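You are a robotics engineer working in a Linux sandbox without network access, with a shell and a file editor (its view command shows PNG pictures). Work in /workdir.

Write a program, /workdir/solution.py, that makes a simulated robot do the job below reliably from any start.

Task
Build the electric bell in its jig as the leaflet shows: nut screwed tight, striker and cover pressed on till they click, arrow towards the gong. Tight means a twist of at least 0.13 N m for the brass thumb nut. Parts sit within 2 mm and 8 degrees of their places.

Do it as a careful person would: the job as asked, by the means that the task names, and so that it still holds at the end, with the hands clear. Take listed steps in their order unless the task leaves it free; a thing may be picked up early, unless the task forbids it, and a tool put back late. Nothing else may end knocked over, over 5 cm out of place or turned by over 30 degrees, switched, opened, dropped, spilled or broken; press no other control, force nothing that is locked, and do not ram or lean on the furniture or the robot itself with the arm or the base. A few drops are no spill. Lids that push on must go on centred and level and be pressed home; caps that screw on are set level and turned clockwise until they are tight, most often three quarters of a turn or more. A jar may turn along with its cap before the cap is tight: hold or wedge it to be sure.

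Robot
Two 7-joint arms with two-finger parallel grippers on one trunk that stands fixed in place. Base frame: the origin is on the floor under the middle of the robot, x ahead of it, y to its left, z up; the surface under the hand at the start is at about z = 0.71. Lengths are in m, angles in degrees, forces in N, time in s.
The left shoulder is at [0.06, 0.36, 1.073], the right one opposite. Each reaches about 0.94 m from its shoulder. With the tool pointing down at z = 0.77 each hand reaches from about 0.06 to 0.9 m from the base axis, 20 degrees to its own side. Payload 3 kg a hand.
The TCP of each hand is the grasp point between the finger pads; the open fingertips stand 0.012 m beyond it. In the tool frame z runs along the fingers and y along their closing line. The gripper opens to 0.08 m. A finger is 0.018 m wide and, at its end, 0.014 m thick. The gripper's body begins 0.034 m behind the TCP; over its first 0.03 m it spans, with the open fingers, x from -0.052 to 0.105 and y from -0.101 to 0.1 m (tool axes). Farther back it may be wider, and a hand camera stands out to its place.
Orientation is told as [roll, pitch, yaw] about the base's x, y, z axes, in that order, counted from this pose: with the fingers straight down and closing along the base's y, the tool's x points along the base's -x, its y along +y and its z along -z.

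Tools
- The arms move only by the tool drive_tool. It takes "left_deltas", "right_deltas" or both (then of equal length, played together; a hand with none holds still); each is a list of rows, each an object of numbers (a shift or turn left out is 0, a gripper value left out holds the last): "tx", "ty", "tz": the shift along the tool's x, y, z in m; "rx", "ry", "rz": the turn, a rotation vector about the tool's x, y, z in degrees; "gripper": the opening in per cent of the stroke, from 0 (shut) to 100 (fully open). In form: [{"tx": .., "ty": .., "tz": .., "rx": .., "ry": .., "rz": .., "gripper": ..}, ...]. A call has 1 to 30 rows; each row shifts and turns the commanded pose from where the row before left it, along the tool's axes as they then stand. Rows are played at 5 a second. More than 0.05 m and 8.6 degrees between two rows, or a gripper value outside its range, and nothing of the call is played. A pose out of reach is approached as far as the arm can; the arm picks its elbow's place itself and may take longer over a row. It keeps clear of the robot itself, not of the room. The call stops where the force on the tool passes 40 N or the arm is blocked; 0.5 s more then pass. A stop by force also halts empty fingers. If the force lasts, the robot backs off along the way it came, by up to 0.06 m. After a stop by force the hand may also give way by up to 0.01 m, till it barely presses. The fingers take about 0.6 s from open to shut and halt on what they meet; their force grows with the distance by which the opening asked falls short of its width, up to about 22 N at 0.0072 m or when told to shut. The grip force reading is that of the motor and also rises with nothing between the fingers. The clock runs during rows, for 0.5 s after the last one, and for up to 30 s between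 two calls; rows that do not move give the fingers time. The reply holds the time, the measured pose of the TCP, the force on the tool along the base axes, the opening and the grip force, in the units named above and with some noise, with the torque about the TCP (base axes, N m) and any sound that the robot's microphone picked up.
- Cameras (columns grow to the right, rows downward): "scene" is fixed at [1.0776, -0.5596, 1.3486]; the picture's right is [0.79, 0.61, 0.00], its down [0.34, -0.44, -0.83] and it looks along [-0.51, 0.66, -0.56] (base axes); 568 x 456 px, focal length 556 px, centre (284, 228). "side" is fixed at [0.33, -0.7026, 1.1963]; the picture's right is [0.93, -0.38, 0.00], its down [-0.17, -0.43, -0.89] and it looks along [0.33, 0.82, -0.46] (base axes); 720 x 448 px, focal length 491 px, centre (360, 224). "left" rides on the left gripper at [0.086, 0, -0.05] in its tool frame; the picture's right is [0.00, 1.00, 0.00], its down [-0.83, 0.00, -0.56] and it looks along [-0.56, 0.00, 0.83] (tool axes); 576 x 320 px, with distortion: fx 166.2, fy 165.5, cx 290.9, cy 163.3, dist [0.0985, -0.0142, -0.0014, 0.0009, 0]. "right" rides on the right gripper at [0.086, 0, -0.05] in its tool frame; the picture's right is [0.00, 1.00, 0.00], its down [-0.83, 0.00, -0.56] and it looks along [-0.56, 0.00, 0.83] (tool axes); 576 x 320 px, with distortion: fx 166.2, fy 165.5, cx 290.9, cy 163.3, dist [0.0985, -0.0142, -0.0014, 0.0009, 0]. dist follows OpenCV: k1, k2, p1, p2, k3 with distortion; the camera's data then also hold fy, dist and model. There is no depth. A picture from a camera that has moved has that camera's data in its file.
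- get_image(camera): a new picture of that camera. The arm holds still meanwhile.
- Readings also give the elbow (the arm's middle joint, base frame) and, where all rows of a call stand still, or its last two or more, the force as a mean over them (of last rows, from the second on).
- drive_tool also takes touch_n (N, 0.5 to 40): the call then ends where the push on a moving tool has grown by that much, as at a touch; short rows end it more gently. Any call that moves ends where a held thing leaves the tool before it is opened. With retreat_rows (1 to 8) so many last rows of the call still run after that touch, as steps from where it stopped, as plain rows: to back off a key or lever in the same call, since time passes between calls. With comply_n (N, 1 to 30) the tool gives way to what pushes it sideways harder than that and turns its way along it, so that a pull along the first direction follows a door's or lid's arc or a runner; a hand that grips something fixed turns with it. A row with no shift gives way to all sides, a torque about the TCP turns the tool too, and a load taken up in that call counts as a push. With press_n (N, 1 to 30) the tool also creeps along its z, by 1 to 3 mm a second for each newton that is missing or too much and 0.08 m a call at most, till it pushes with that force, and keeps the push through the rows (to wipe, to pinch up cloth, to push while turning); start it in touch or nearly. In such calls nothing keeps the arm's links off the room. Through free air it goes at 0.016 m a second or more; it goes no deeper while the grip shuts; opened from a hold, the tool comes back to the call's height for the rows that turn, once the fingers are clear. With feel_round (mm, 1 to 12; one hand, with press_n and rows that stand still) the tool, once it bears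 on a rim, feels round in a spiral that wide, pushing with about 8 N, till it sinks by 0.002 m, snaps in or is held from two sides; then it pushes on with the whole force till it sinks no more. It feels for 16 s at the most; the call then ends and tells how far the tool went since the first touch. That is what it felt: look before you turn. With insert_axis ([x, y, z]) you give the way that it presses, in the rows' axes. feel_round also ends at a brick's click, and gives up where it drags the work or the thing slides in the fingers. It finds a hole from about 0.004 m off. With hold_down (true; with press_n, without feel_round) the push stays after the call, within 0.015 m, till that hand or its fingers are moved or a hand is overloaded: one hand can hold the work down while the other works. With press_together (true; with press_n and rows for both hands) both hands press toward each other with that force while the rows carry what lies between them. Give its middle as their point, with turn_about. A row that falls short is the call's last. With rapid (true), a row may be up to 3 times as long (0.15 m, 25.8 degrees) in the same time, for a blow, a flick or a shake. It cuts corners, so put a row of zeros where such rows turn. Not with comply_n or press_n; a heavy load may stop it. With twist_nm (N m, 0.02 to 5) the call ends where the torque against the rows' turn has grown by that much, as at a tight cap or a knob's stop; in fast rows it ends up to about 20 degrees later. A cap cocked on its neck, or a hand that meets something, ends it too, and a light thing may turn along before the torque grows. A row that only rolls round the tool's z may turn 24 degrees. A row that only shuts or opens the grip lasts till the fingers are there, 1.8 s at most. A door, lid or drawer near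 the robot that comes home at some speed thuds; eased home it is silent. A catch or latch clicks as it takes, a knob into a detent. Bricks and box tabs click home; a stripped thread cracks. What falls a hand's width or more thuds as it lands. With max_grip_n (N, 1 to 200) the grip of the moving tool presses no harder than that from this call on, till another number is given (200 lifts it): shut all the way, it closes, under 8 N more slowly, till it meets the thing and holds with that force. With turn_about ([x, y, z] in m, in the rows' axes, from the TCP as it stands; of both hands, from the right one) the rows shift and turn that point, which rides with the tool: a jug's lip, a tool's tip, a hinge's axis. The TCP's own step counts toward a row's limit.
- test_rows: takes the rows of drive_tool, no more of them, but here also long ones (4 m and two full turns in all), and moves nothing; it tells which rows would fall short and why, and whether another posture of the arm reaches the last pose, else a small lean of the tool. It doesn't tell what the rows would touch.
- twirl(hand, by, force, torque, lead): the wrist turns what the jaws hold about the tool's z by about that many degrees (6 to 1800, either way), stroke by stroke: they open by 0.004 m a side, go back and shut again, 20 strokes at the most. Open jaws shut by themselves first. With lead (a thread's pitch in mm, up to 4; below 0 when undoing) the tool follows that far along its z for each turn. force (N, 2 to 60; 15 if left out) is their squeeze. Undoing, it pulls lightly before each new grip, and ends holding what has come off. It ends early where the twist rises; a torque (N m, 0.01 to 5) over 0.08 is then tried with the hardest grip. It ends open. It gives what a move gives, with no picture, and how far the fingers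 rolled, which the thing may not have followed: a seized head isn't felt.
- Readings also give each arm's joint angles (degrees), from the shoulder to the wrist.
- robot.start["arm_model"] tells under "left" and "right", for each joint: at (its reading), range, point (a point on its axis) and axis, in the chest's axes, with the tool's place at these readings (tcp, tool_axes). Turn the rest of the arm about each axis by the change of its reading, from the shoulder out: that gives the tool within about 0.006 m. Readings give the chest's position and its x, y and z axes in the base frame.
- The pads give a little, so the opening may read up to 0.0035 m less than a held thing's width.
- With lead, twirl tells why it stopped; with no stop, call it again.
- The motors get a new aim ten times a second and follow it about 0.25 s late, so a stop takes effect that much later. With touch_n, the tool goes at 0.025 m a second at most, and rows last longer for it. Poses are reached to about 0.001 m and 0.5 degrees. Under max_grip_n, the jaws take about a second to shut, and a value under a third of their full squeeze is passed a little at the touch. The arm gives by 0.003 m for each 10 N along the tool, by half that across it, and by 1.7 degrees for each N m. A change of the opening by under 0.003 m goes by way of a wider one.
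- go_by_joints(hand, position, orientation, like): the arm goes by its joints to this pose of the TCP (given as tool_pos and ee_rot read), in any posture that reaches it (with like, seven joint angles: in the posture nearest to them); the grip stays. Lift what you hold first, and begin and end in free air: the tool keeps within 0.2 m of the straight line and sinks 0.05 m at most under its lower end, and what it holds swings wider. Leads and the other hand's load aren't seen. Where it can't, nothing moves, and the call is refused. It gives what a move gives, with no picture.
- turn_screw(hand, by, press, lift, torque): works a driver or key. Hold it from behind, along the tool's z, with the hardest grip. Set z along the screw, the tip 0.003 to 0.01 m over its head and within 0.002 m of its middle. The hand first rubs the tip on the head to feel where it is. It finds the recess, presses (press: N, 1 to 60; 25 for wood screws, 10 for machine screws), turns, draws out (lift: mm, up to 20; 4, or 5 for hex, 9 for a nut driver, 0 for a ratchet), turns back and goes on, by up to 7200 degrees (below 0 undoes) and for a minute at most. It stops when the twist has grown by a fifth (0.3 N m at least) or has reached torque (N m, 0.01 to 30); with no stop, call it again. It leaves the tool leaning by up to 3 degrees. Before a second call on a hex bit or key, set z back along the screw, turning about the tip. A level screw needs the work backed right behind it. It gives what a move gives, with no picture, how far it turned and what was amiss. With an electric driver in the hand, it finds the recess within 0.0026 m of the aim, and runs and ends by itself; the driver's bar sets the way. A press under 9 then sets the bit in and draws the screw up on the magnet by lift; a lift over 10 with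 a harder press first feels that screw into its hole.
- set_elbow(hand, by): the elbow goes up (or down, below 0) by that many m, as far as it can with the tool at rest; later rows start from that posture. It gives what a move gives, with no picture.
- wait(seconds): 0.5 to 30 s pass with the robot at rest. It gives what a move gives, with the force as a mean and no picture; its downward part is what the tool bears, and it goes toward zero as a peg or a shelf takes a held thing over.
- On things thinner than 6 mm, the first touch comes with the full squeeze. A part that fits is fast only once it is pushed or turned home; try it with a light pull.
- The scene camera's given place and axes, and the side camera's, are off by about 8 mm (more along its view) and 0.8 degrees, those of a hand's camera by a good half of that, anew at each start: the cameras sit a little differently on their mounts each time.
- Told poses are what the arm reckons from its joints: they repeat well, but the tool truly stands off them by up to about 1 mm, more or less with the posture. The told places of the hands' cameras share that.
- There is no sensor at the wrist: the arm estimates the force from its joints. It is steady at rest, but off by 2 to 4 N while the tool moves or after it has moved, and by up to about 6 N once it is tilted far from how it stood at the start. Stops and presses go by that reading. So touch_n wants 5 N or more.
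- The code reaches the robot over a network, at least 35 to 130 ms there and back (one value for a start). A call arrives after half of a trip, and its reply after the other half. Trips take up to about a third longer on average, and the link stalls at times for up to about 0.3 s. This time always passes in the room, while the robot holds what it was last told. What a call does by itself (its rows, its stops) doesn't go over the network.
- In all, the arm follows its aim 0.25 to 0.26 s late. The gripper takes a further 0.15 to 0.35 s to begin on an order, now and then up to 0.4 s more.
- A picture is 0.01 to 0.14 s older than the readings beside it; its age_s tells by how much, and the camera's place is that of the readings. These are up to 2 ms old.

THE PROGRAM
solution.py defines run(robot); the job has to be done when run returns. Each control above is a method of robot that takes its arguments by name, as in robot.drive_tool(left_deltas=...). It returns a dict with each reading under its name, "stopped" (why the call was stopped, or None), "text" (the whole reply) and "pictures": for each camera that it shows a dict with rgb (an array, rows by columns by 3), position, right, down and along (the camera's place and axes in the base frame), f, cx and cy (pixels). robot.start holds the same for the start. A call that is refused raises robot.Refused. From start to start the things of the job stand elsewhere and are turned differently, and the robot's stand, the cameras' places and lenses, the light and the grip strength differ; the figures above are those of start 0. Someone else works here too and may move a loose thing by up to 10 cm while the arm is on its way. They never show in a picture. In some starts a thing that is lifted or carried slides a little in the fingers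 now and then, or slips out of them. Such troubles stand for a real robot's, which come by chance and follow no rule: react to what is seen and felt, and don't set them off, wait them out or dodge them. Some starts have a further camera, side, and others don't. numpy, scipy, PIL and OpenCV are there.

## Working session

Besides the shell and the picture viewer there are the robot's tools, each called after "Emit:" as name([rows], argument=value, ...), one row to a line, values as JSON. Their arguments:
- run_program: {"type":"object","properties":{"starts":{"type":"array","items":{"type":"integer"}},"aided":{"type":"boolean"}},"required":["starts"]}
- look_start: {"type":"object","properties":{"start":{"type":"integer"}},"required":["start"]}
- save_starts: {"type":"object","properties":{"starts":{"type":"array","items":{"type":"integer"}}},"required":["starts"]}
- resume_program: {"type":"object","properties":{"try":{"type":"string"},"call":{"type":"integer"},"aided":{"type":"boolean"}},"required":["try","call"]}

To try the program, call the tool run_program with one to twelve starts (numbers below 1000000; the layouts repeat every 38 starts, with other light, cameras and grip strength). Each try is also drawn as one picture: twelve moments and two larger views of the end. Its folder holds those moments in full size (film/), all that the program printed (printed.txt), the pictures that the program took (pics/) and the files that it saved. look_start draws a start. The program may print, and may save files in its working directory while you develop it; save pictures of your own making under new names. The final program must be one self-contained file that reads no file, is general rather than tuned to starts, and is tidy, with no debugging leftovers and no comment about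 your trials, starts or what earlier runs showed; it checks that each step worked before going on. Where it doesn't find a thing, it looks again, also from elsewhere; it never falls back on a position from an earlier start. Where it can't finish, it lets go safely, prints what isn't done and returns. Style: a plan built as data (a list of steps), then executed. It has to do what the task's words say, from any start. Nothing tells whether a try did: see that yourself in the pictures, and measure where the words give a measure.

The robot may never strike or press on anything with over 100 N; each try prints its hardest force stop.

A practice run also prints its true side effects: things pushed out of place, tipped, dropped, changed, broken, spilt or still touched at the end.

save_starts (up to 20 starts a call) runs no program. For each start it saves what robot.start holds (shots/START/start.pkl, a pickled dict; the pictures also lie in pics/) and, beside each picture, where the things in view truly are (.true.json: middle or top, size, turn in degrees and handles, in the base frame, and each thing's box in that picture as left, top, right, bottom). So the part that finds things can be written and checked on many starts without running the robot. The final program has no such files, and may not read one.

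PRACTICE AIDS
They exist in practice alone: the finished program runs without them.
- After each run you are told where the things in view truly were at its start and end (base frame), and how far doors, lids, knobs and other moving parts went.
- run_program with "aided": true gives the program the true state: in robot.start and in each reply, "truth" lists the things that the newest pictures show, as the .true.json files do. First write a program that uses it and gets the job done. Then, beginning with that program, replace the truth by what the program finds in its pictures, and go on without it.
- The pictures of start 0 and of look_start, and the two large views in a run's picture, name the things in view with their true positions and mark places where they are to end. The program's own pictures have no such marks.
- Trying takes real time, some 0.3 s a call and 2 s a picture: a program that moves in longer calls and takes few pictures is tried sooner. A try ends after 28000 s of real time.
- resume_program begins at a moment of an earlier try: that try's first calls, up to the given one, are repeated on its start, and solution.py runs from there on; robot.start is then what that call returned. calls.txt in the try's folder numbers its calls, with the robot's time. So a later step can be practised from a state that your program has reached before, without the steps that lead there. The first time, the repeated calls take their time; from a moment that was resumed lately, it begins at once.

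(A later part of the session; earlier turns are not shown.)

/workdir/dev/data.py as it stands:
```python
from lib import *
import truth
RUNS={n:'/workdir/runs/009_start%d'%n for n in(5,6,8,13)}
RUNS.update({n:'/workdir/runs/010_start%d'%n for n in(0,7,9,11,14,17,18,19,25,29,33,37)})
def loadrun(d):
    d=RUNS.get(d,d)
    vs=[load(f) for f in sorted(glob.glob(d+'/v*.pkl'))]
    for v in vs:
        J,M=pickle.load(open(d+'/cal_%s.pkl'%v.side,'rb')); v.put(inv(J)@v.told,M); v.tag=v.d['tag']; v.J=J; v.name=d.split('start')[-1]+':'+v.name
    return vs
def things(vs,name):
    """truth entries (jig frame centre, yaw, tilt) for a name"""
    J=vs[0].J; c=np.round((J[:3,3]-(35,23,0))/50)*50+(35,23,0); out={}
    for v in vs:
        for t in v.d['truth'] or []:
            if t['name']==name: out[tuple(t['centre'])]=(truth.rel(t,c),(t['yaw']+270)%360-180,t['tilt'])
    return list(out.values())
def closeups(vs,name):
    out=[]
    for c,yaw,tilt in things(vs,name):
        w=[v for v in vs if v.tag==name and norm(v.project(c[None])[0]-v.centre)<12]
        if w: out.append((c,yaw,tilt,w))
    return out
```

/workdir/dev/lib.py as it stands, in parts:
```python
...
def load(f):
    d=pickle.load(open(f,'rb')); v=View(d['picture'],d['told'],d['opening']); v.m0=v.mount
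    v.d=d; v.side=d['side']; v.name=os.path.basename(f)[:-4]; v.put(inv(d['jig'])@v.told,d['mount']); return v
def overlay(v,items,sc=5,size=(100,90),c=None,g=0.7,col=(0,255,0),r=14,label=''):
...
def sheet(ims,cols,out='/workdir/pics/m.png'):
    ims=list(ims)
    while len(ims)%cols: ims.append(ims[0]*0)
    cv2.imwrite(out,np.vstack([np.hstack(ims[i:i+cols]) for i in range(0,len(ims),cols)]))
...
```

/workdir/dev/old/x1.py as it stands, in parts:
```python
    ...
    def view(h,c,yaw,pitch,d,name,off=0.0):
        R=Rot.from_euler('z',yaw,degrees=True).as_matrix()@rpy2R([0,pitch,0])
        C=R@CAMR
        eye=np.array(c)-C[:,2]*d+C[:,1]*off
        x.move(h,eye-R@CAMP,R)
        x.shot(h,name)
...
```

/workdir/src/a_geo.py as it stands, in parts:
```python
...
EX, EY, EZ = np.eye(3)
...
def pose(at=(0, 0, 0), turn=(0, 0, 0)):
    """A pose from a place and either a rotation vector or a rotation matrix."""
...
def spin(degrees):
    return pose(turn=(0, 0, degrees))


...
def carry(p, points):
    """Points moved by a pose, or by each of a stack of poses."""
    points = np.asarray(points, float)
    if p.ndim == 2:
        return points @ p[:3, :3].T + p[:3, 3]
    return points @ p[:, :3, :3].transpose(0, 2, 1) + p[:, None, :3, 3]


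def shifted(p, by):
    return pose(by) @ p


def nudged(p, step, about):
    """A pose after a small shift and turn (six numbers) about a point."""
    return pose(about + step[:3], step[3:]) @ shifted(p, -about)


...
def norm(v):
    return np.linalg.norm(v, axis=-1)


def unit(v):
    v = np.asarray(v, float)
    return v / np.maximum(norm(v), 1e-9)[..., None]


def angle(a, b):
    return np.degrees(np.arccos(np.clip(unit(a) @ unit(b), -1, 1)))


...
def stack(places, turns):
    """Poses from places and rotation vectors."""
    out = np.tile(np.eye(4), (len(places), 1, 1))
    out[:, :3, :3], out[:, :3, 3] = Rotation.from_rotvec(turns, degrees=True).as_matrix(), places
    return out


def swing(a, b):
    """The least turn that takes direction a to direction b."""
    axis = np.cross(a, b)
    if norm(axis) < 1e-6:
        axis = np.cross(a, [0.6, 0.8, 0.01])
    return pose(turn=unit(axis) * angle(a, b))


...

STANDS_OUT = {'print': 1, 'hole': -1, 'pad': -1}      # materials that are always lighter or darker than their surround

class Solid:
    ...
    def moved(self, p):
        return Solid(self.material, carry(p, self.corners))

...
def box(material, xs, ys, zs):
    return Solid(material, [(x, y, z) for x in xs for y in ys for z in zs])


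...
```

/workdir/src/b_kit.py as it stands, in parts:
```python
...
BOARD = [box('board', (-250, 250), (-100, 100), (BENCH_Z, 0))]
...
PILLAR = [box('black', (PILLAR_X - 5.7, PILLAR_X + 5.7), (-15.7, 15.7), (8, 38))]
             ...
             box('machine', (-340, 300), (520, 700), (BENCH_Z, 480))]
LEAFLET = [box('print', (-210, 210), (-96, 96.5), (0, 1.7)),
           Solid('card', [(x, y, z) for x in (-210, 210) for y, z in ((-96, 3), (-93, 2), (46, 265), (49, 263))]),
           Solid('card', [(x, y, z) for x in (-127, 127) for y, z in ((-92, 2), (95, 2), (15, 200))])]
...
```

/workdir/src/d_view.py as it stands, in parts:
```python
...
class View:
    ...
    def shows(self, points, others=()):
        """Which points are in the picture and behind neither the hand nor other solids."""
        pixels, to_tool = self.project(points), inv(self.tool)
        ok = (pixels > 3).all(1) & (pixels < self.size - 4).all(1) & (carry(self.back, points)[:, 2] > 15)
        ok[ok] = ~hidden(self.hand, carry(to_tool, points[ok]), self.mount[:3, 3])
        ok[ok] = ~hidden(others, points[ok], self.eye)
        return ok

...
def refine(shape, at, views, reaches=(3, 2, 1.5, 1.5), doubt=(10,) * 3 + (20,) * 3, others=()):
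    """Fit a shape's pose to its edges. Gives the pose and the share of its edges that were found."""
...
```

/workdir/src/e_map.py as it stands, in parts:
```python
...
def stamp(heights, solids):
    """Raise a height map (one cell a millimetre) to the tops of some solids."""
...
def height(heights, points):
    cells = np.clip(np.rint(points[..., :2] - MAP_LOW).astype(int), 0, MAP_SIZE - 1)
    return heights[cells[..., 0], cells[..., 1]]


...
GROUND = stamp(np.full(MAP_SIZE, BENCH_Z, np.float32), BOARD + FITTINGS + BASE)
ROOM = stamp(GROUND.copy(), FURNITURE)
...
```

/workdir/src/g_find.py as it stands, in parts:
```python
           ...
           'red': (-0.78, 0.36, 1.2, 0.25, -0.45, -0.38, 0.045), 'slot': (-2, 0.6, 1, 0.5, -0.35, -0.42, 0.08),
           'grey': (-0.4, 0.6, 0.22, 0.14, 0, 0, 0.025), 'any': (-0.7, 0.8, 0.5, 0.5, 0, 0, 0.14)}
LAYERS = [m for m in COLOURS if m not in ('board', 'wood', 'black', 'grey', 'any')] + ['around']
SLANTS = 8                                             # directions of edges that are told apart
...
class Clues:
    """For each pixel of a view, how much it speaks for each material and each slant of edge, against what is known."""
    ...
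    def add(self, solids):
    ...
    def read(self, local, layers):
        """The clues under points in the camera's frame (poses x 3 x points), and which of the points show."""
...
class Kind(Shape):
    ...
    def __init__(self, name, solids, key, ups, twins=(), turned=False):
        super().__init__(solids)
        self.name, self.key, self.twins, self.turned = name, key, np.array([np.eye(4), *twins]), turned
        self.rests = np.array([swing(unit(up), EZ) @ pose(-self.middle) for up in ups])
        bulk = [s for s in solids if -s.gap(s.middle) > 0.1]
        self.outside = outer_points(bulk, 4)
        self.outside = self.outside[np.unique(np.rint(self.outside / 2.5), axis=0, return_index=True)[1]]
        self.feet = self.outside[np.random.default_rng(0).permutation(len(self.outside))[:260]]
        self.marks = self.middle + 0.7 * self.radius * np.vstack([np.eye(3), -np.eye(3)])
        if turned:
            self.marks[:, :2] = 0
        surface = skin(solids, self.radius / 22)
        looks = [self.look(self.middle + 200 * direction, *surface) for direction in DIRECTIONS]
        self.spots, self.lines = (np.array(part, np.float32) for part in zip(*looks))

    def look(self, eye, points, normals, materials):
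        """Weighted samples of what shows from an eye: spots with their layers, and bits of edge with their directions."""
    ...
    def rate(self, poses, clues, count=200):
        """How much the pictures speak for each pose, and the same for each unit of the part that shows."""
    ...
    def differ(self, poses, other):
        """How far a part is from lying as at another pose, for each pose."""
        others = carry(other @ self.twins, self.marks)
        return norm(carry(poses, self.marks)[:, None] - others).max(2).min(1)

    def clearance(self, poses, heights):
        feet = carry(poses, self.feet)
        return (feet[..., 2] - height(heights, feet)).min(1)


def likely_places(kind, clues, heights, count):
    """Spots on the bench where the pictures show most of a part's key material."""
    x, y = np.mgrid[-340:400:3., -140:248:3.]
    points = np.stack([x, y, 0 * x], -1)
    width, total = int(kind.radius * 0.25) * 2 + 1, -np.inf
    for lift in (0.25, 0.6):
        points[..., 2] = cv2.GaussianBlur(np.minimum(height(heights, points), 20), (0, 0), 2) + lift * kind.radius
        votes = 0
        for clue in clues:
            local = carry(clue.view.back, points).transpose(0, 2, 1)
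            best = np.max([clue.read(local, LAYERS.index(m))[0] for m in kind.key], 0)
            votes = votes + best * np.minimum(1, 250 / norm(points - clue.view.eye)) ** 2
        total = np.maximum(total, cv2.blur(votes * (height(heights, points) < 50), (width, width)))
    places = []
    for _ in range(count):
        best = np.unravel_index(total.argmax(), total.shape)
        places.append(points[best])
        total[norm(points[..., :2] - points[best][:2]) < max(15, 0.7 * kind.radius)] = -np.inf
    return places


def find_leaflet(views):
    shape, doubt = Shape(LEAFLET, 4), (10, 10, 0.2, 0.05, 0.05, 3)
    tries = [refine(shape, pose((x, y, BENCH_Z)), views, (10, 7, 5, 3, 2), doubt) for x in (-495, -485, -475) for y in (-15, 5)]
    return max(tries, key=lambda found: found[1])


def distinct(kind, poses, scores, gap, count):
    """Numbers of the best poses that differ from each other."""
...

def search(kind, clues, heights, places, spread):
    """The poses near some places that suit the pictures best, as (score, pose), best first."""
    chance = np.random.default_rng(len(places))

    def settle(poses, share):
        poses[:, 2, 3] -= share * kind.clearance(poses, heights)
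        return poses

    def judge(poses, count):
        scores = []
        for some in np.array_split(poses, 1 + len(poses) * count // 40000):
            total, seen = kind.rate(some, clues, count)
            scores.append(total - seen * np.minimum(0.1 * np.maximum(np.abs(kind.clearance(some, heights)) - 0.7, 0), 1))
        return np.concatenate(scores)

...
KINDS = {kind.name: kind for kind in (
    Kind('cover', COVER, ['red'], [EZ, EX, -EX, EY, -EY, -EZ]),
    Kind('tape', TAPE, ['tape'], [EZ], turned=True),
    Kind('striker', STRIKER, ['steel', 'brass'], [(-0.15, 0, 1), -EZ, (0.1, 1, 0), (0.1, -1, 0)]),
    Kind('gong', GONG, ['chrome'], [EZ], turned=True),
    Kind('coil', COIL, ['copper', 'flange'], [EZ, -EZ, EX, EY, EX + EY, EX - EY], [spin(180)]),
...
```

View /workdir/pics/m.png

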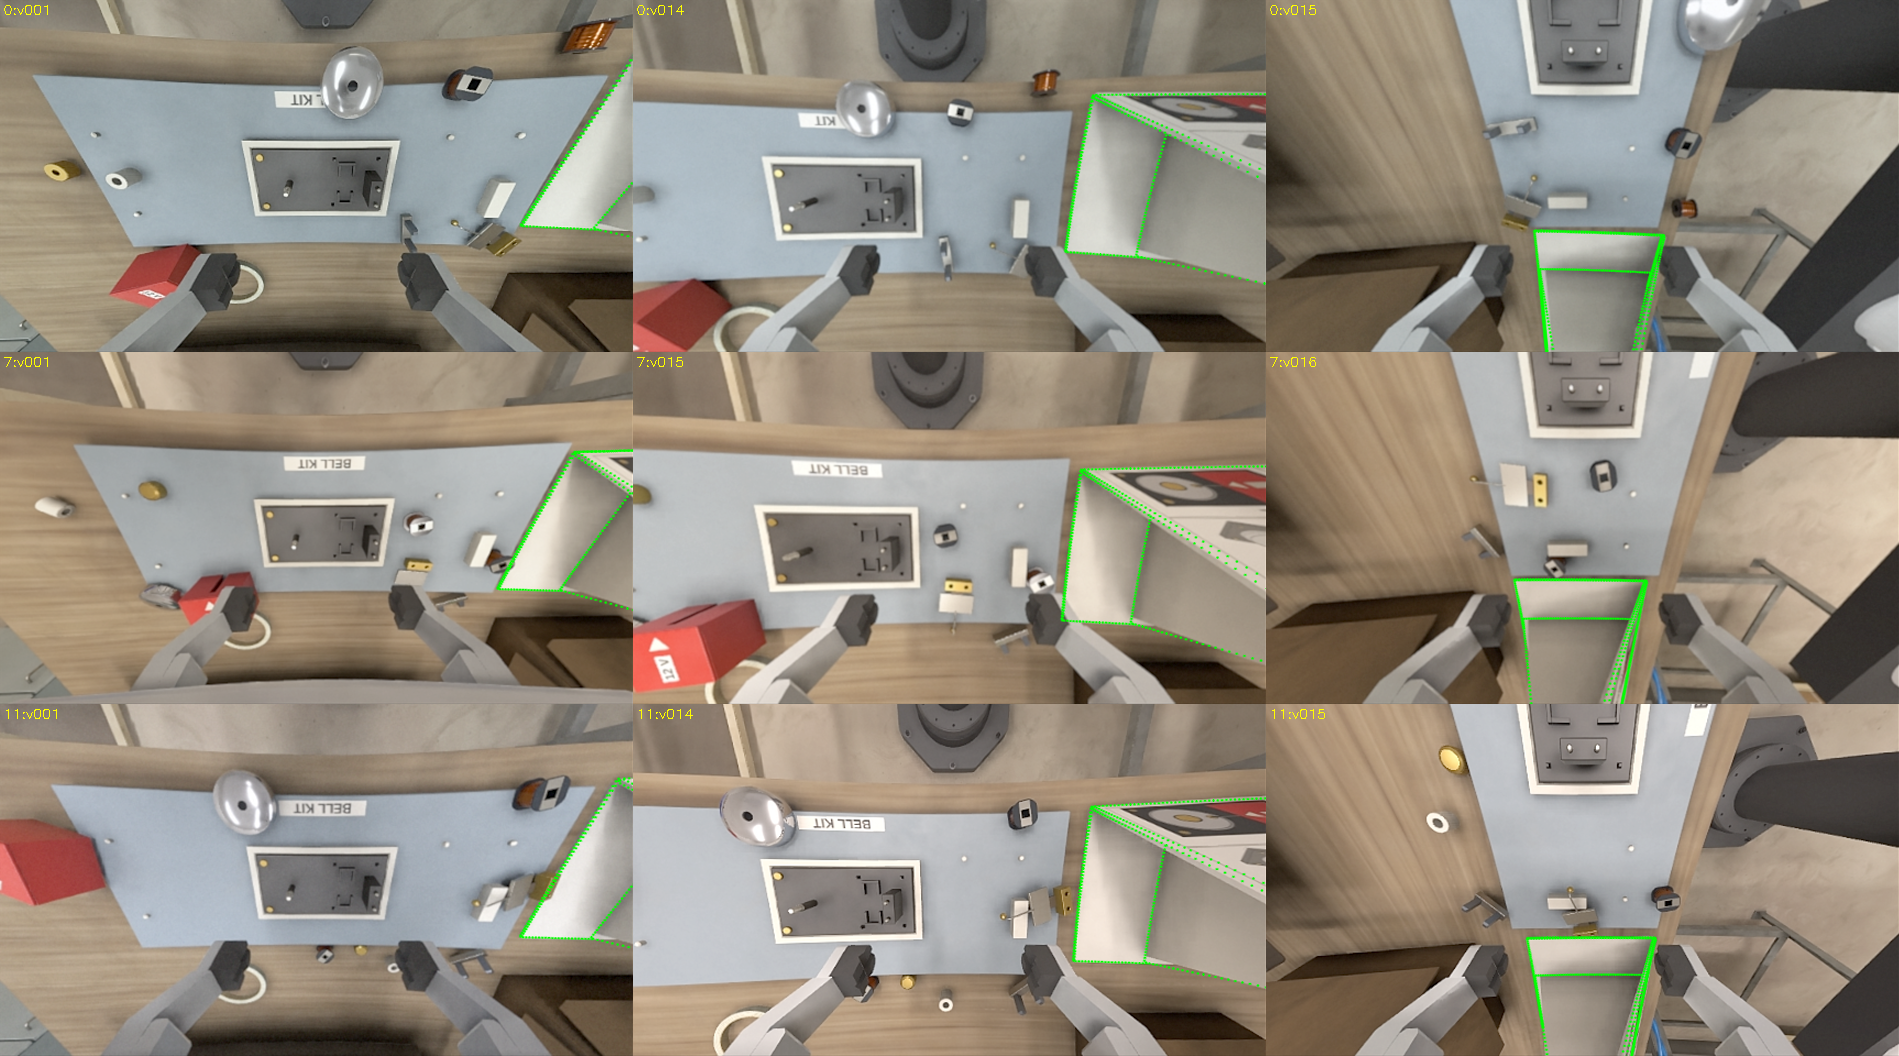

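```bash
cd /workdir && python3 - <<'P'
s=open('src/g_find.py').read()
s=s.replace("""        self.rests = np.array([swing(unit(up), EZ) @ pose(-self.middle) for up in ups])
""","""        self.rests = np.array([swing(unit(up), EZ) @ pose(-self.middle) for up in ups])
        self.tilts = np.array([angle(up, EZ) for up in ups])
""")
a=s.index("def search("); b=s.index("KINDS = ")
s=s[:a]+'''def judge(kind, poses, clues, heights, count=200):
    """Scores of poses: what the pictures say, less a fine for floating or sinking."""
    scores = []
    for some in np.array_split(poses, 1 + len(poses) * count // 30000):
        total, seen = kind.rate(some, clues, count)
        scores.append(total - seen * np.minimum(0.1 * np.maximum(np.abs(kind.clearance(some, heights)) - 0.7, 0), 1))
    return np.concatenate(scores)


def polish(kind, at, clues, heights, others):
    """Fit a pose to the edges, and lay it flat if the pictures allow that."""
    views = [clue.view for clue in clues]
    fitted = refine(kind, at, views, (2.5, 2, 1.5), (2,) * 3 + (8,) * 3, others)[0]
    poses, bonus = [at, fitted], [0.94, 1]
    tilt, about = angle(fitted[:3, 2], EZ), carry(fitted, kind.middle)
    off = min(kind.tilts - tilt, key=abs)
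    if abs(off) < 9:
        flat = nudged(fitted, np.r_[0, 0, 0, off * unit(np.cross(EZ, fitted[:3, 2]))], about)
        flat = shifted(flat, (0, 0, -kind.clearance(flat[None], heights)[0]))
        sway = 0.05 if abs(tilt + off - 90) > 45 else 1
        poses.append(refine(kind, flat, views, (2, 1.5, 1.5), (3, 3, 0.15, sway, sway, 10), others)[0])
        bonus.append(1.05)
    scores = judge(kind, np.array(poses), clues, heights) * bonus
    return scores.max(), poses[scores.argmax()]


def search(kind, clues, heights, others, places, spread):
    """The poses near some places that suit the pictures best, as (score, pose), best first."""
    chance = np.random.default_rng(len(places))

    def settle(poses, share):
        poses[:, 2, 3] -= share * kind.clearance(poses, heights)
        return poses

    count = 900 * len(places) + 2500
    spots = np.array(places)[np.arange(count) % len(places)] + chance.normal(0, spread, (count, 3))
    tilts = chance.normal(0, 18, (count, 3)) * (1, 1, 0) * (chance.random((count, 1)) < 0.5)
    rests = kind.rests[np.where(chance.random(count) < 0.3, 0, chance.integers(len(kind.rests), size=count))]
    poses = settle(stack(spots, tilts) @ stack(0 * spots, chance.uniform(0, 360, (count, 1)) * EZ) @ rests, 1)
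    scores = judge(kind, poses, clues, heights, 32)
    for keep, brood, step, points in ((160, 8, 4, 32), (100, 10, 3, 40), (60, 14, 2.2, 48), (40, 20, 1.6, 64),
                                      (24, 24, 1.2, 80), (16, 30, 0.9, 100), (12, 30, 0.7, 200)):
        parents = np.repeat(poses[distinct(kind, poses, scores, 0.25 * kind.radius, keep)], brood, 0)
        count, about = len(parents), carry(parents, kind.middle[None])[:, 0]
        steps = chance.normal(0, step * (kind.radius / 20) ** 0.5, (count, 6)) * (chance.random((count, 6)) < 0.6)
        steps[::brood] = 0
        poses = stack(about + steps[:, :3], steps[:, 3:] * 80 / kind.radius) @ stack(-about, 0 * about) @ parents
        poses = settle(poses, (chance.random(count) < 0.6) & (np.arange(count) % brood > 0))
        scores = judge(kind, poses, clues, heights, points)
    best = poses[distinct(kind, poses, scores, 0.25 * kind.radius, 5)]
    best = [*best, *(best[0] @ pose(kind.middle, turn) @ pose(-kind.middle) for turn in ((180, 0, 0), (0, 0, 90), (0, 0, 180)))]
    scores, poses = (np.array(part) for part in zip(*(polish(kind, at, clues, heights, others) for at in best)))
    return [(scores[k], poses[k]) for k in distinct(kind, poses, scores, 0.25 * kind.radius, 3)]


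'''+s[b:]
open('src/g_find.py','w').write(s)
P
cd dev && cat > t18.py <<'P'
from data import *
GT=pickle.load(open('gt.pkl','rb'))
def cmp(k,T,G):
    G=[g for g in G if g['name'].endswith(k.name)]
    if not G: return 'at %s'%carry(T,k.middle).round()
    g=min(G,key=lambda g:norm(g['c']-carry(T,k.middle)))
    tilt=angle(T[:3,2],EZ); 
    if k.name=='spacer' and abs(tilt-g['tilt'])>90: tilt=180-tilt
    d=k.differ(T[None],g['T'])[0]; e=norm(g['c']-carry(T,k.middle))
    bad=e>2.5 or abs(tilt-g['tilt'])>5 or d>4
    return '%.1f/%.1f t%d/%d <<<<'%(e,d,tilt,g['tilt']) if bad else '%.1f'%e
if __name__=='__main__':
  for n in [int(a) for a in sys.argv[1:]] or RUNS:
    vs=[v for v in loadrun(n) if v.tag=='survey']; t0=time.time()
    L=find_leaflet(vs)[0]; LF=[s.moved(L) for s in LEAFLET]
    cl=[Clues(v,LF) for v in vs]; H=stamp(ROOM.copy(),LF[:1]); out=[]; oth=LF+PILLAR+BOARD; res=[]
    for name in ('cover','tape','striker','gong','coil','coil','nut','spacer','yoke'):
        k=KINDS[name]; pl=likely_places(k,cl,H,4)
        R=search(k,cl,H,oth,pl,0.25*k.radius); s,T=R[0]; res.append((name,T,pl))
        tot,seen=k.rate(T[None],cl)
        out.append('%s %.2f(%.2f) %s'%(name,tot[0]/seen[0],R[1][0]/s if len(R)>1 else 0,cmp(k,T,GT[n])))
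        sol=[x.moved(T) for x in k.solids]; stamp(H,sol); oth=oth+sol
        for c in cl: c.add(sol)
    pickle.dump((L,res),open('/tmp/det%d.pkl'%n,'wb'))
    print(n,'%ds'%(time.time()-t0),' | '.join(out),flush=True)
P
cat > both.sh <<'P'
export OMP_NUM_THREADS=1 OPENBLAS_NUM_THREADS=1; python3 $1 0 5 6 7 8 9 11 13 > /tmp/a.txt 2>&1 & python3 $1 14 17 18 19 25 29 33 37 > /tmp/b.txt 2>&1; wait; cat /tmp/a.txt /tmp/b.txt
P
bash both.sh t18.py
```

```text
0 29s cover 2.79(0.86) 1.3 | tape 1.22(0.60) at [161. 228. 110.] | striker 0.79(0.99) 229.2/278.6 t11/8 <<<< | gong 1.35(-0.01) 0.9 | coil 1.64(0.62) 0.8 | coil 0.96(0.97) 1.2 | nut 2.00(0.88) 1.1 | spacer 2.02(0.00) 0.8 | yoke 0.11(0.56) 93.8/103.5 t0/0 <<<<
5 29s cover 2.62(0.93) 2.1 | tape 0.83(0.79) at [140. 257.  98.] | striker 0.99(0.57) 0.9 | gong 1.79(0.67) 0.9 | coil 1.75(0.71) 1.2 | coil 1.04(0.97) 1.4/24.1 t90/90 <<<< | nut 0.89(0.75) 1.6/2.0 t80/90 <<<< | spacer 1.43(0.95) 0.6 | yoke 0.23(0.86) 322.7/339.9 t101/0 <<<<
6 27s cover 2.46(0.92) 1.2 | tape 0.51(0.57) at [142. 265. 101.] | striker 1.62(0.81) 1.4 | gong 0.95(0.51) 1.3 | coil 1.26(0.91) 1.4 | coil 1.66(0.83) 1.1 | nut 1.92(0.88) 0.8 | spacer 1.95(0.00) 0.6 | yoke 0.24(0.92) 234.4/261.1 t107/97 <<<<
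/workdir/dev/t18.py:21: RuntimeWarning: invalid value encountered in scalar divide
  out.append('%s %.2f(%.2f) %s'%(name,tot[0]/seen[0],R[1][0]/s if len(R)>1 else 0,cmp(k,T,GT[n])))
7 32s cover 2.55(0.89) 1.4 | tape nan(nan) at [-333.  212.  146.] | striker 0.19(0.06) 256.1/315.9 t8/0 <<<< | gong 0.68(0.59) 6.6/6.9 t22/22 <<<< | coil 1.77(0.66) 1.1 | coil 1.04(0.68) 1.5 | nut 1.86(0.89) 1.3 | spacer 1.06(0.84) 436.3/437.2 t83/90 <<<< | yoke 0.42(0.99) 210.5/228.7 t136/97 <<<<
8 28s cover 2.72(0.89) 0.9 | tape nan(nan) at [-314.  223.  160.] | striker 0.30(0.79) 157.6/202.2 t65/16 <<<< | gong 1.78(0.61) 1.2 | coil 1.50(0.76) 1.1 | coil 0.74(0.99) 1.2/23.7 t90/90 <<<< | nut 1.69(0.94) 0.1 | spacer 1.91(0.00) 0.5 | yoke 0.34(0.98) 169.9/190.6 t111/0 <<<<
9 33s cover 2.23(0.88) 1.7 | tape nan(nan) at [-322.  219.  143.] | striker 0.42(0.72) 166.3/199.4 t90/8 <<<< | gong 2.06(0.70) 1.2 | coil 1.68(0.68) 1.1 | coil 1.33(0.99) 1.0/23.6 t89/90 <<<< | nut 1.77(0.90) 0.8 | spacer 2.09(0.00) 0.6 | yoke 0.43(0.89) 399.1/421.4 t135/0 <<<<
11 29s cover 2.88(0.91) 1.2 | tape 1.59(0.96) at [124. 262. 111.] | striker 0.24(0.03) 14.3/70.0 t179/17 <<<< | gong 1.69(0.58) 1.3 | coil 1.67(0.95) 1.1 | coil 1.48(0.72) 1.3 | nut 1.21(0.91) 1.0 | spacer 1.42(0.00) 1.2 | yoke 0.43(0.98) 220.2/242.5 t123/21 <<<<
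13 32s cover 2.64(0.97) 0.8/71.2 t21/21 <<<< | tape nan(nan) at [-329.  262.  152.] | striker 0.10(0.11) 30.3/87.3 t135/17 <<<< | gong 1.71(0.52) 1.6 | coil 1.77(0.93) 0.9 | coil 1.12(0.81) 0.9 | nut 1.16(0.90) 1.1 | spacer 2.05(0.85) 0.7 | yoke 0.13(0.18) 320.8/325.9 t164/0 <<<<
14 29s cover 2.67(0.88) 1.4 | tape 0.33(0.82) at [115. 246. 101.] | striker 1.14(0.63) 1.1 | gong 1.76(0.08) 1.3 | coil 2.10(0.63) 1.2 | coil 0.34(0.95) 1.1 | nut 1.58(0.69) 0.9 | spacer 1.56(0.00) 1.0 | yoke 1.07(0.48) 1.2
17 28s cover 2.62(0.91) 1.4 | tape 0.71(0.29) at [173. 240.  96.] | striker 0.17(0.10) 383.9/419.8 t8/23 <<<< | gong 1.87(0.68) 0.9 | coil 1.46(0.80) 1.1 | coil 1.55(0.70) 1.2 | nut 1.83(0.97) 1.7 | spacer 1.45(0.77) 1.0 | yoke 0.42(0.92) 209.0/241.7 t119/97 <<<<
/workdir/dev/t18.py:21: RuntimeWarning: invalid value encountered in scalar divide
  out.append('%s %.2f(%.2f) %s'%(name,tot[0]/seen[0],R[1][0]/s if len(R)>1 else 0,cmp(k,T,GT[n])))
18 33s cover 2.63(0.92) 1.3 | tape nan(nan) at [-340.  220.  144.] | striker 0.73(0.31) 235.4/283.3 t101/42 <<<< | gong 1.76(0.02) 1.5 | coil 1.55(0.63) 1.0 | coil 1.35(0.80) 1.1 | nut 1.60(0.96) 1.2 | spacer 0.31(0.69) 391.2/400.0 t89/0 <<<< | yoke 0.36(0.96) 206.2/226.8 t112/0 <<<<
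19 29s cover 2.77(0.88) 1.3 | tape 0.52(0.24) at [-310.  163.  128.] | striker 0.23(0.74) 298.0/348.7 t99/8 <<<< | gong 1.74(0.63) 1.4 | coil 1.48(0.77) 1.4 | coil 1.77(0.59) 2.1 | nut 2.07(0.88) 0.5 | spacer 1.15(0.96) 467.5/475.5 t74/0 <<<< | yoke 0.39(1.00) 336.8/356.0 t98/32 <<<<
25 29s cover 2.58(0.84) 1.2 | tape 0.23(0.90) at [123. 237. 104.] | striker 1.15(0.55) 0.9 | gong 1.86(0.03) 1.2 | coil 1.59(0.68) 1.1 | coil 1.63(0.98) 1.1/24.2 t90/90 <<<< | nut 2.03(0.76) 0.7 | spacer 2.00(0.00) 0.8 | yoke 0.35(0.98) 167.3/186.9 t114/0 <<<<
29 34s cover 2.70(0.86) 0.7 | tape nan(nan) at [-332.  233.  160.] | striker 0.29(0.76) 336.8/374.1 t108/0 <<<< | gong 1.67(0.54) 1.3 | coil 1.43(0.69) 1.1 | coil 1.20(0.98) 0.8/23.8 t90/90 <<<< | nut 1.00(0.97) 307.6/312.5 t89/0 <<<< | spacer 1.99(0.00) 0.7 | yoke 0.29(0.97) 267.9/280.6 t137/0 <<<<
33 30s cover 2.63(0.96) 1.4 | tape nan(nan) at [-314.  264.  137.] | striker 1.26(0.30) 1.8 | gong 1.55(0.57) 0.6 | coil 2.01(0.70) 1.0 | coil 1.39(0.79) 1.3 | nut 2.04(0.94) 0.8 | spacer 2.07(0.00) 0.6 | yoke 0.29(0.94) 329.1/346.9 t116/0 <<<<
37 31s cover 2.67(0.99) 1.3/71.5 t156/24 <<<< | tape 0.52(0.85) at [120. 246. 104.] | striker 0.17(0.80) 223.0/262.5 t88/19 <<<< | gong 2.03(0.66) 0.8 | coil 1.48(0.63) 1.1 | coil 1.61(0.99) 1.2/24.6 t89/90 <<<< | nut 1.55(0.87) 0.7 | spacer 1.16(0.92) 479.9/480.6 t85/0 <<<< | yoke 0.36(0.99) 320.4/338.5 t122/0 <<<<
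```

```bash
cd /workdir/dev && cat > t21.py <<'P'
from data import *
ims=[]
for n in (7,9):
    vs=[v for v in loadrun(n) if v.tag=='survey']
    L,res=pickle.load(open('/tmp/det%d.pkl'%n,'rb')); LF=[s.moved(L) for s in LEAFLET]
    cl=[Clues(v,LF) for v in vs]; H=stamp(ROOM.copy(),LF[:1])
    for name in ('yoke','striker','tape'):
        k=KINDS[name]
        x, y = np.mgrid[-340:400:3., -140:248:3.]; points = np.stack([x, y, 0 * x], -1)
        points[..., 2] = cv2.GaussianBlur(np.minimum(height(H, points), 20), (0, 0), 2) + 6
        votes=0
        for clue in cl:
            local = carry(clue.view.back, points).transpose(0, 2, 1)
            votes=votes+np.max([clue.read(local, LAYERS.index(m))[0] for m in k.key], 0)*np.minimum(1, 250 / norm(points - clue.view.eye)) ** 2
        im=cv2.applyColorMap(np.clip(128+votes.T[::-1]/3,0,255).astype(np.uint8),cv2.COLORMAP_JET); im=cv2.resize(im,None,fx=2.4,fy=2.4)
        for nm,T,pl in res:
            if nm==name:
                for p in pl: cv2.circle(im,(int((p[0]+340)*.8),int((248-p[1])*.8)),8,(0,0,0),2)
        cv2.putText(im,'%d %s'%(n,name),(250,14),0,.5,(255,255,255),1); ims.append(im)
sheet(ims,3)
P
python3 t21.py
```

```text
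(no output)
```

View /workdir/pics/m.png

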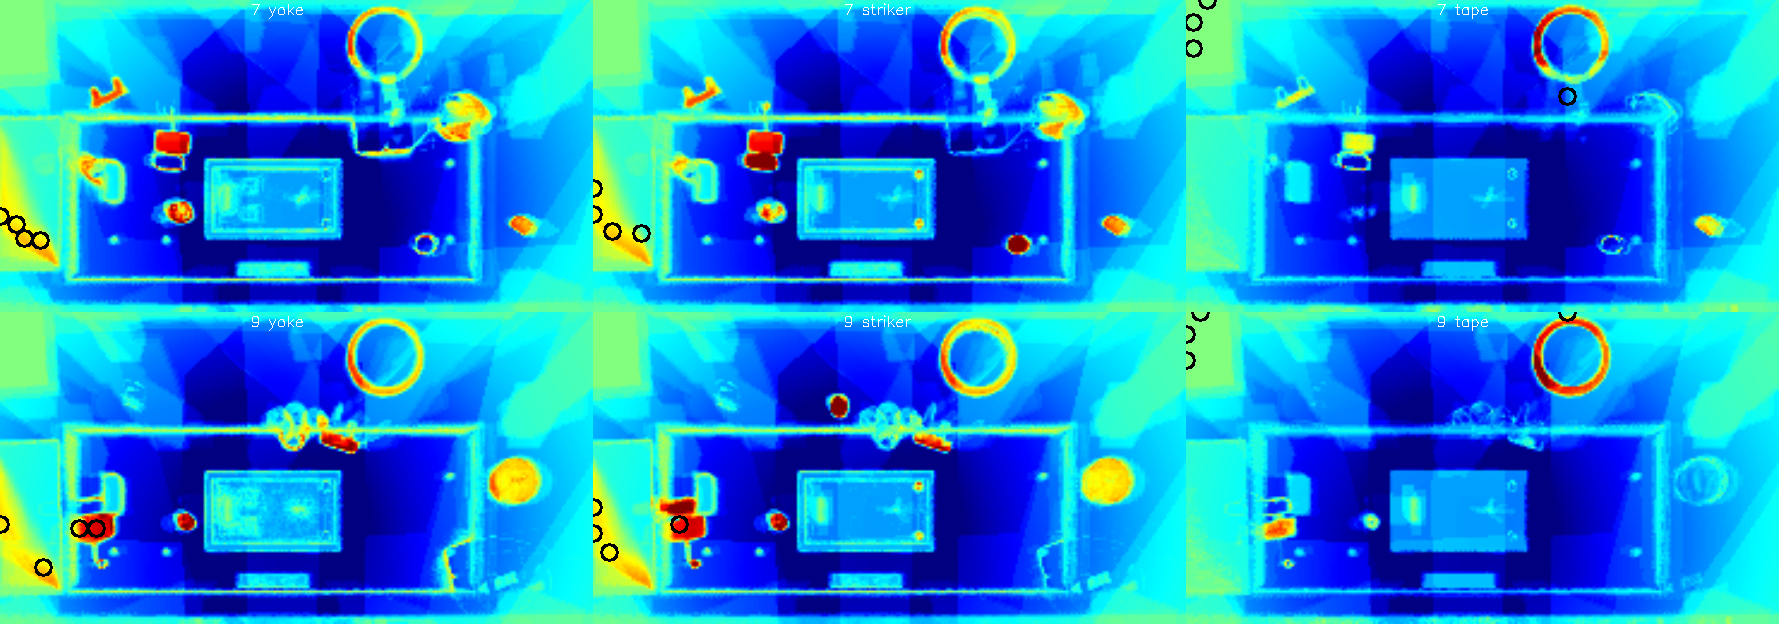

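```bash
cd /workdir && python3 - <<'P'
s=open('src/g_find.py').read()
a=s.index("def likely_places("); b=s.index("def find_leaflet(")
s=s[:a]+'''def likely_places(kind, clues, heights, count):
    """Spots on the bench where the pictures show most of a part's key materials."""
    x, y = np.mgrid[-330:400:3., -140:248:3.]
    points, total = np.stack([x, y, 0 * x], -1), 0
    for lift in (5, 12, 0.7 * kind.radius):
        points[..., 2] = cv2.GaussianBlur(np.minimum(height(heights, points), 20), (0, 0), 2) + lift
        votes, seen = 0, 0.5
        for clue in clues:
            local = carry(clue.view.back, points).transpose(0, 2, 1)
            values, shown = zip(*(clue.read(local, LAYERS.index(m)) for m in kind.key))
            nearness = np.minimum(1, 250 / norm(points - clue.view.eye)) ** 2
            votes, seen = votes + nearness * np.max(values, 0), seen + nearness * shown[0]
        total = np.maximum(total, cv2.filter2D(np.maximum(votes / seen - 10, 0), -1, kind.footprint, borderType=cv2.BORDER_CONSTANT))
    places = []
    for _ in range(count):
        best = np.unravel_index(total.argmax(), total.shape)
        places.append(points[best])
        total[norm(points[..., :2] - points[best][:2]) < max(18, 0.7 * kind.radius)] = -1
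    return places


'''+s[b:]
s=s.replace("""        looks = [self.look(""","""        keys = surface[0][np.isin(surface[2], key)] - self.middle
        keys = np.vstack([carry(spin(a), keys) for a in range(0, 360, 10)])
        self.footprint = cv2.GaussianBlur(np.histogram2d(*keys[:, :2].T, 35, [(-52.5, 52.5)] * 2)[0], (0, 0), 1)
        looks = [self.look(""")
open('src/g_find.py','w').write(s)
s=open('src/b_kit.py').read()
s=s.replace("LEAFLET = [box('print',","LEAFLET = [box('plate',")
open('src/b_kit.py','w').write(s)
s=open('src/a_geo.py').read()
s=s.replace("STANDS_OUT = {'print': 1, 'hole': -1, 'pad': -1}      # materials that are always lighter or darker than their surround","STANDS_OUT = {'print': 1, 'plate': 1, 'hole': -1, 'pad': -1}      # always lighter, or darker, than their surround")
open('src/a_geo.py','w').write(s)
s=open('src/g_find.py').read()
s=s.replace("           'grey': (-0.4,","           'plate': (0, 0.45, 0.23, 0.06, 0.01, 0, 0.015), 'grey': (-0.4,").replace("('board', 'wood', 'black', 'grey', 'any')","('board', 'wood', 'black', 'plate', 'grey', 'any')")
open('src/g_find.py','w').write(s)
P
cd dev; sed -i 's/stamp(ROOM.copy(),LF\[:1\])/stamp(GROUND.copy(),LF[:1])/' t18.py; bash both.sh t18.py
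```

```text
0 34s cover 2.83(0.85) 1.2 | tape 0.29(0.00) at [137. 196. -10.] | striker 1.00(0.69) 1.5 | gong 1.34(-0.00) 0.9 | coil 1.64(0.62) 0.8 | coil 0.93(0.99) 1.2/14.2 t89/90 <<<< | nut 1.98(0.86) 1.2 | spacer 2.01(0.00) 0.8 | yoke 1.34(0.59) 1.3
5 29s cover 2.75(0.93) 1.4 | tape 0.61(0.94) at [139. 191. -10.] | striker 0.98(0.36) 1.1 | gong 1.59(0.59) 1.1 | coil 1.76(0.70) 1.2 | coil 1.06(0.99) 1.4/24.1 t90/90 <<<< | nut 0.95(0.76) 1.5/1.9 t80/90 <<<< | spacer 1.42(0.00) 0.6 | yoke 0.65(0.39) 1.1
6 31s cover 2.46(0.92) 1.2 | tape 1.04(0.93) at [139. 191. -10.] | striker 1.62(0.80) 1.2 | gong 0.95(0.80) 1.4 | coil 1.25(0.92) 1.3 | coil 1.66(0.67) 1.1 | nut 1.94(0.89) 0.8 | spacer 1.92(0.00) 0.6 | yoke 0.93(-0.47) 0.7/7.1 t95/97 <<<<
7 36s cover 2.55(0.88) 1.4 | tape 0.90(0.95) at [139. 191. -10.] | striker 1.42(0.73) 1.3 | gong 0.71(0.59) 6.8/7.0 t22/22 <<<< | coil 1.77(0.65) 1.1 | coil 1.02(0.80) 1.3 | nut 1.91(0.79) 1.1 | spacer 1.60(0.95) 1.3 | yoke 0.83(0.51) 1.3
8 32s cover 2.71(0.89) 0.9 | tape 0.96(0.89) at [139. 191. -10.] | striker 0.98(0.71) 2.0 | gong 1.79(0.61) 1.2 | coil 1.51(0.76) 1.1 | coil 0.78(0.99) 1.6/23.7 t90/90 <<<< | nut 1.68(0.94) 0.1 | spacer 1.91(0.00) 0.5 | yoke 1.20(-0.11) 0.9
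9 32s cover 2.23(0.90) 2.1 | tape 0.92(0.94) at [139. 191. -10.] | striker 1.21(0.72) 1.4 | gong 2.05(0.64) 1.2 | coil 1.68(0.69) 1.2 | coil 1.33(0.97) 1.1/23.5 t89/90 <<<< | nut 1.72(0.91) 0.7 | spacer 2.12(0.00) 0.7 | yoke 1.28(0.48) 1.1
11 27s cover 2.88(0.91) 1.2 | tape 0.93(0.88) at [139. 191.  -9.] | striker 1.02(0.62) 0.8 | gong 1.68(0.55) 1.3 | coil 1.68(0.95) 1.0 | coil 1.48(0.73) 1.2 | nut 1.19(0.96) 1.7 | spacer 1.45(0.00) 1.2 | yoke 1.06(0.66) 1.7
13 33s cover 2.52(0.97) 1.6 | tape 0.91(0.90) at [139. 191.  -9.] | striker 1.03(0.73) 1.1 | gong 1.70(0.59) 1.6 | coil 1.77(0.94) 0.9 | coil 1.13(0.81) 0.9 | nut 1.18(0.79) 1.2 | spacer 2.07(0.00) 0.6 | yoke 1.08(0.60) 1.5
14 33s cover 2.67(0.88) 1.4 | tape 1.01(0.91) at [139. 191.  -9.] | striker 1.18(0.68) 1.5 | gong 1.78(0.58) 1.3 | coil 2.10(0.62) 1.1 | coil 0.31(0.94) 0.6 | nut 1.59(0.82) 0.8 | spacer 1.60(0.00) 1.0 | yoke 1.07(0.49) 1.2
17 29s cover 2.61(0.91) 1.4 | tape 0.93(0.90) at [139. 191. -10.] | striker 0.64(0.84) 6.6/9.1 t26/23 <<<< | gong 1.84(0.67) 0.8 | coil 1.45(0.59) 1.1 | coil 1.55(0.70) 1.2 | nut 1.83(0.97) 1.7 | spacer 1.43(0.00) 1.0 | yoke 0.93(0.66) 1.9/7.1 t96/97 <<<<
18 34s cover 2.63(0.92) 1.3 | tape 0.97(0.98) at [139. 191.  -9.] | striker 0.29(0.22) 1.7 | gong 1.76(0.48) 1.5 | coil 1.56(0.64) 1.0 | coil 1.32(0.73) 1.1 | nut 1.62(0.80) 0.7 | spacer 1.66(0.00) 0.8 | yoke 1.33(0.43) 1.1
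19 36s cover 2.76(0.89) 1.2 | tape 0.56(0.75) at [152. 229. -10.] | striker 1.71(0.80) 1.1 | gong 1.75(0.62) 1.5 | coil 1.36(0.80) 1.4 | coil 1.26(0.61) 1.3 | nut 2.06(0.80) 0.5 | spacer 1.63(0.00) 1.4 | yoke 0.75(0.29) 0.4
25 36s cover 2.58(0.84) 1.2 | tape 1.00(0.89) at [139. 191. -10.] | striker 1.15(0.74) 0.7 | gong 1.84(0.03) 1.2 | coil 1.60(0.68) 1.1 | coil 1.63(0.97) 1.1/24.1 t90/90 <<<< | nut 2.03(0.76) 0.7 | spacer 2.01(0.00) 0.8 | yoke 1.22(0.42) 0.9
29 41s cover 2.70(0.86) 0.7 | tape 0.93(0.89) at [139. 191. -10.] | striker 1.22(0.88) 1.0 | gong 1.65(0.62) 1.3 | coil 1.41(0.69) 1.2 | coil 1.20(0.98) 0.7/23.7 t90/90 <<<< | nut 1.63(0.86) 0.4 | spacer 1.97(0.00) 0.7 | yoke 1.16(0.69) 1.2
33 34s cover 2.64(0.96) 1.6 | tape -0.00(32.99) at [139. 202. -11.] | striker 1.25(0.73) 1.6 | gong 1.50(0.57) 0.8 | coil 1.98(0.71) 1.0 | coil 1.29(0.82) 1.1 | nut 2.05(0.86) 0.8 | spacer 2.08(0.00) 0.6 | yoke 1.24(0.55) 1.2
37 30s cover 2.26(0.97) 1.1/4.3 t19/24 <<<< | tape 0.23(-0.16) at [141. 198. -11.] | striker 1.24(0.92) 1.4 | gong 1.99(0.66) 0.9 | coil 1.49(0.62) 1.1 | coil 1.59(1.00) 1.6/25.1 t89/90 <<<< | nut 1.51(0.90) 0.9 | spacer 1.55(0.81) 0.8 | yoke 1.42(0.57) 1.1
```

```bash
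cd /workdir/dev && cat > t22.py <<'P'
from t18 import *
ims=[]
CASES=[(0,'coil'),(5,'coil'),(8,'coil'),(9,'coil'),(25,'coil'),(29,'coil'),(37,'coil'),(5,'nut'),(7,'gong'),(6,'gong'),(17,'striker'),(18,'striker'),(6,'yoke'),(17,'yoke')]
for n,name in CASES:
    vs=loadrun(n); L,res=pickle.load(open('/tmp/det%d.pkl'%n,'rb')); LF=[s.moved(L) for s in LEAFLET]; k=KINDS[name]
    i=max([i for i,r in enumerate(res) if r[0]==name],key=lambda i:angle(res[i][1][:3,2],EZ)); c=carry(res[i][1],k.middle)
    sol=[s.moved(T) for j,(nm,T,_) in enumerate(res) if j!=i for s in KINDS[nm].solids]
    w=sorted([v for v in vs if (v.tag=='survey' or v.tag.endswith(name)) and v.shows(c[None],LF+sol)[0]],key=lambda v:norm(v.eye-c))[:5]
    cl=[Clues(v,LF+sol) for v in w]; H=stamp(GROUND.copy(),LF[:1]+sol)
    R=search(k,cl,H,LF+sol+BOARD,[c],3); T=R[0][1]; tot,seen=k.rate(T[None],cl)
    print(n,name,'%.2f'%(tot[0]/seen[0]),[round(r[0]) for r in R],cmp(k,T,GT[n]))
    sz=k.radius*2.8
    ims+=[overlay(v,[(k,T)],200/sz,(sz,sz),r=9) for v in (w*4)[:4]]
sheet(ims,8)
P
python3 t22.py
```

```text
0 coil 0.99 [17224, 17072, 16373] 1.3/15.7 t90/90 <<<<
5 coil 1.04 [13139, 12869, 12592] 1.4/24.2 t91/90 <<<<
8 coil 0.75 [3995, 3909, 3906] 0.5/23.9 t89/90 <<<<
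9 coil 1.34 [16516, 16058, 15318] 1.0/23.9 t89/90 <<<<
25 coil 1.42 [15562, 15280, 14653] 1.3/23.7 t90/90 <<<<
29 coil 0.96 [16091, 16085, 15899] 1.9/23.7 t90/90 <<<<
37 coil 1.44 [10674, 10321, 10171] 1.1/24.0 t89/90 <<<<
5 nut 1.14 [7959, 6181, 5844] 0.3
7 gong 0.90 [15954, 13387, 10819] 1.0
6 gong 0.80 [18818, 14232, 8729] 1.1
17 striker 0.91 [22210, 14784, 14431] 2.6/2.8 t23/23 <<<<
18 striker 0.64 [12659, 5268, 4017] 1.6
6 yoke 1.02 [4243, -2164, -3171] 0.9/6.9 t95/97 <<<<
17 yoke 1.11 [10478, 9196, 6798] 1.1/7.2 t96/97 <<<<
```

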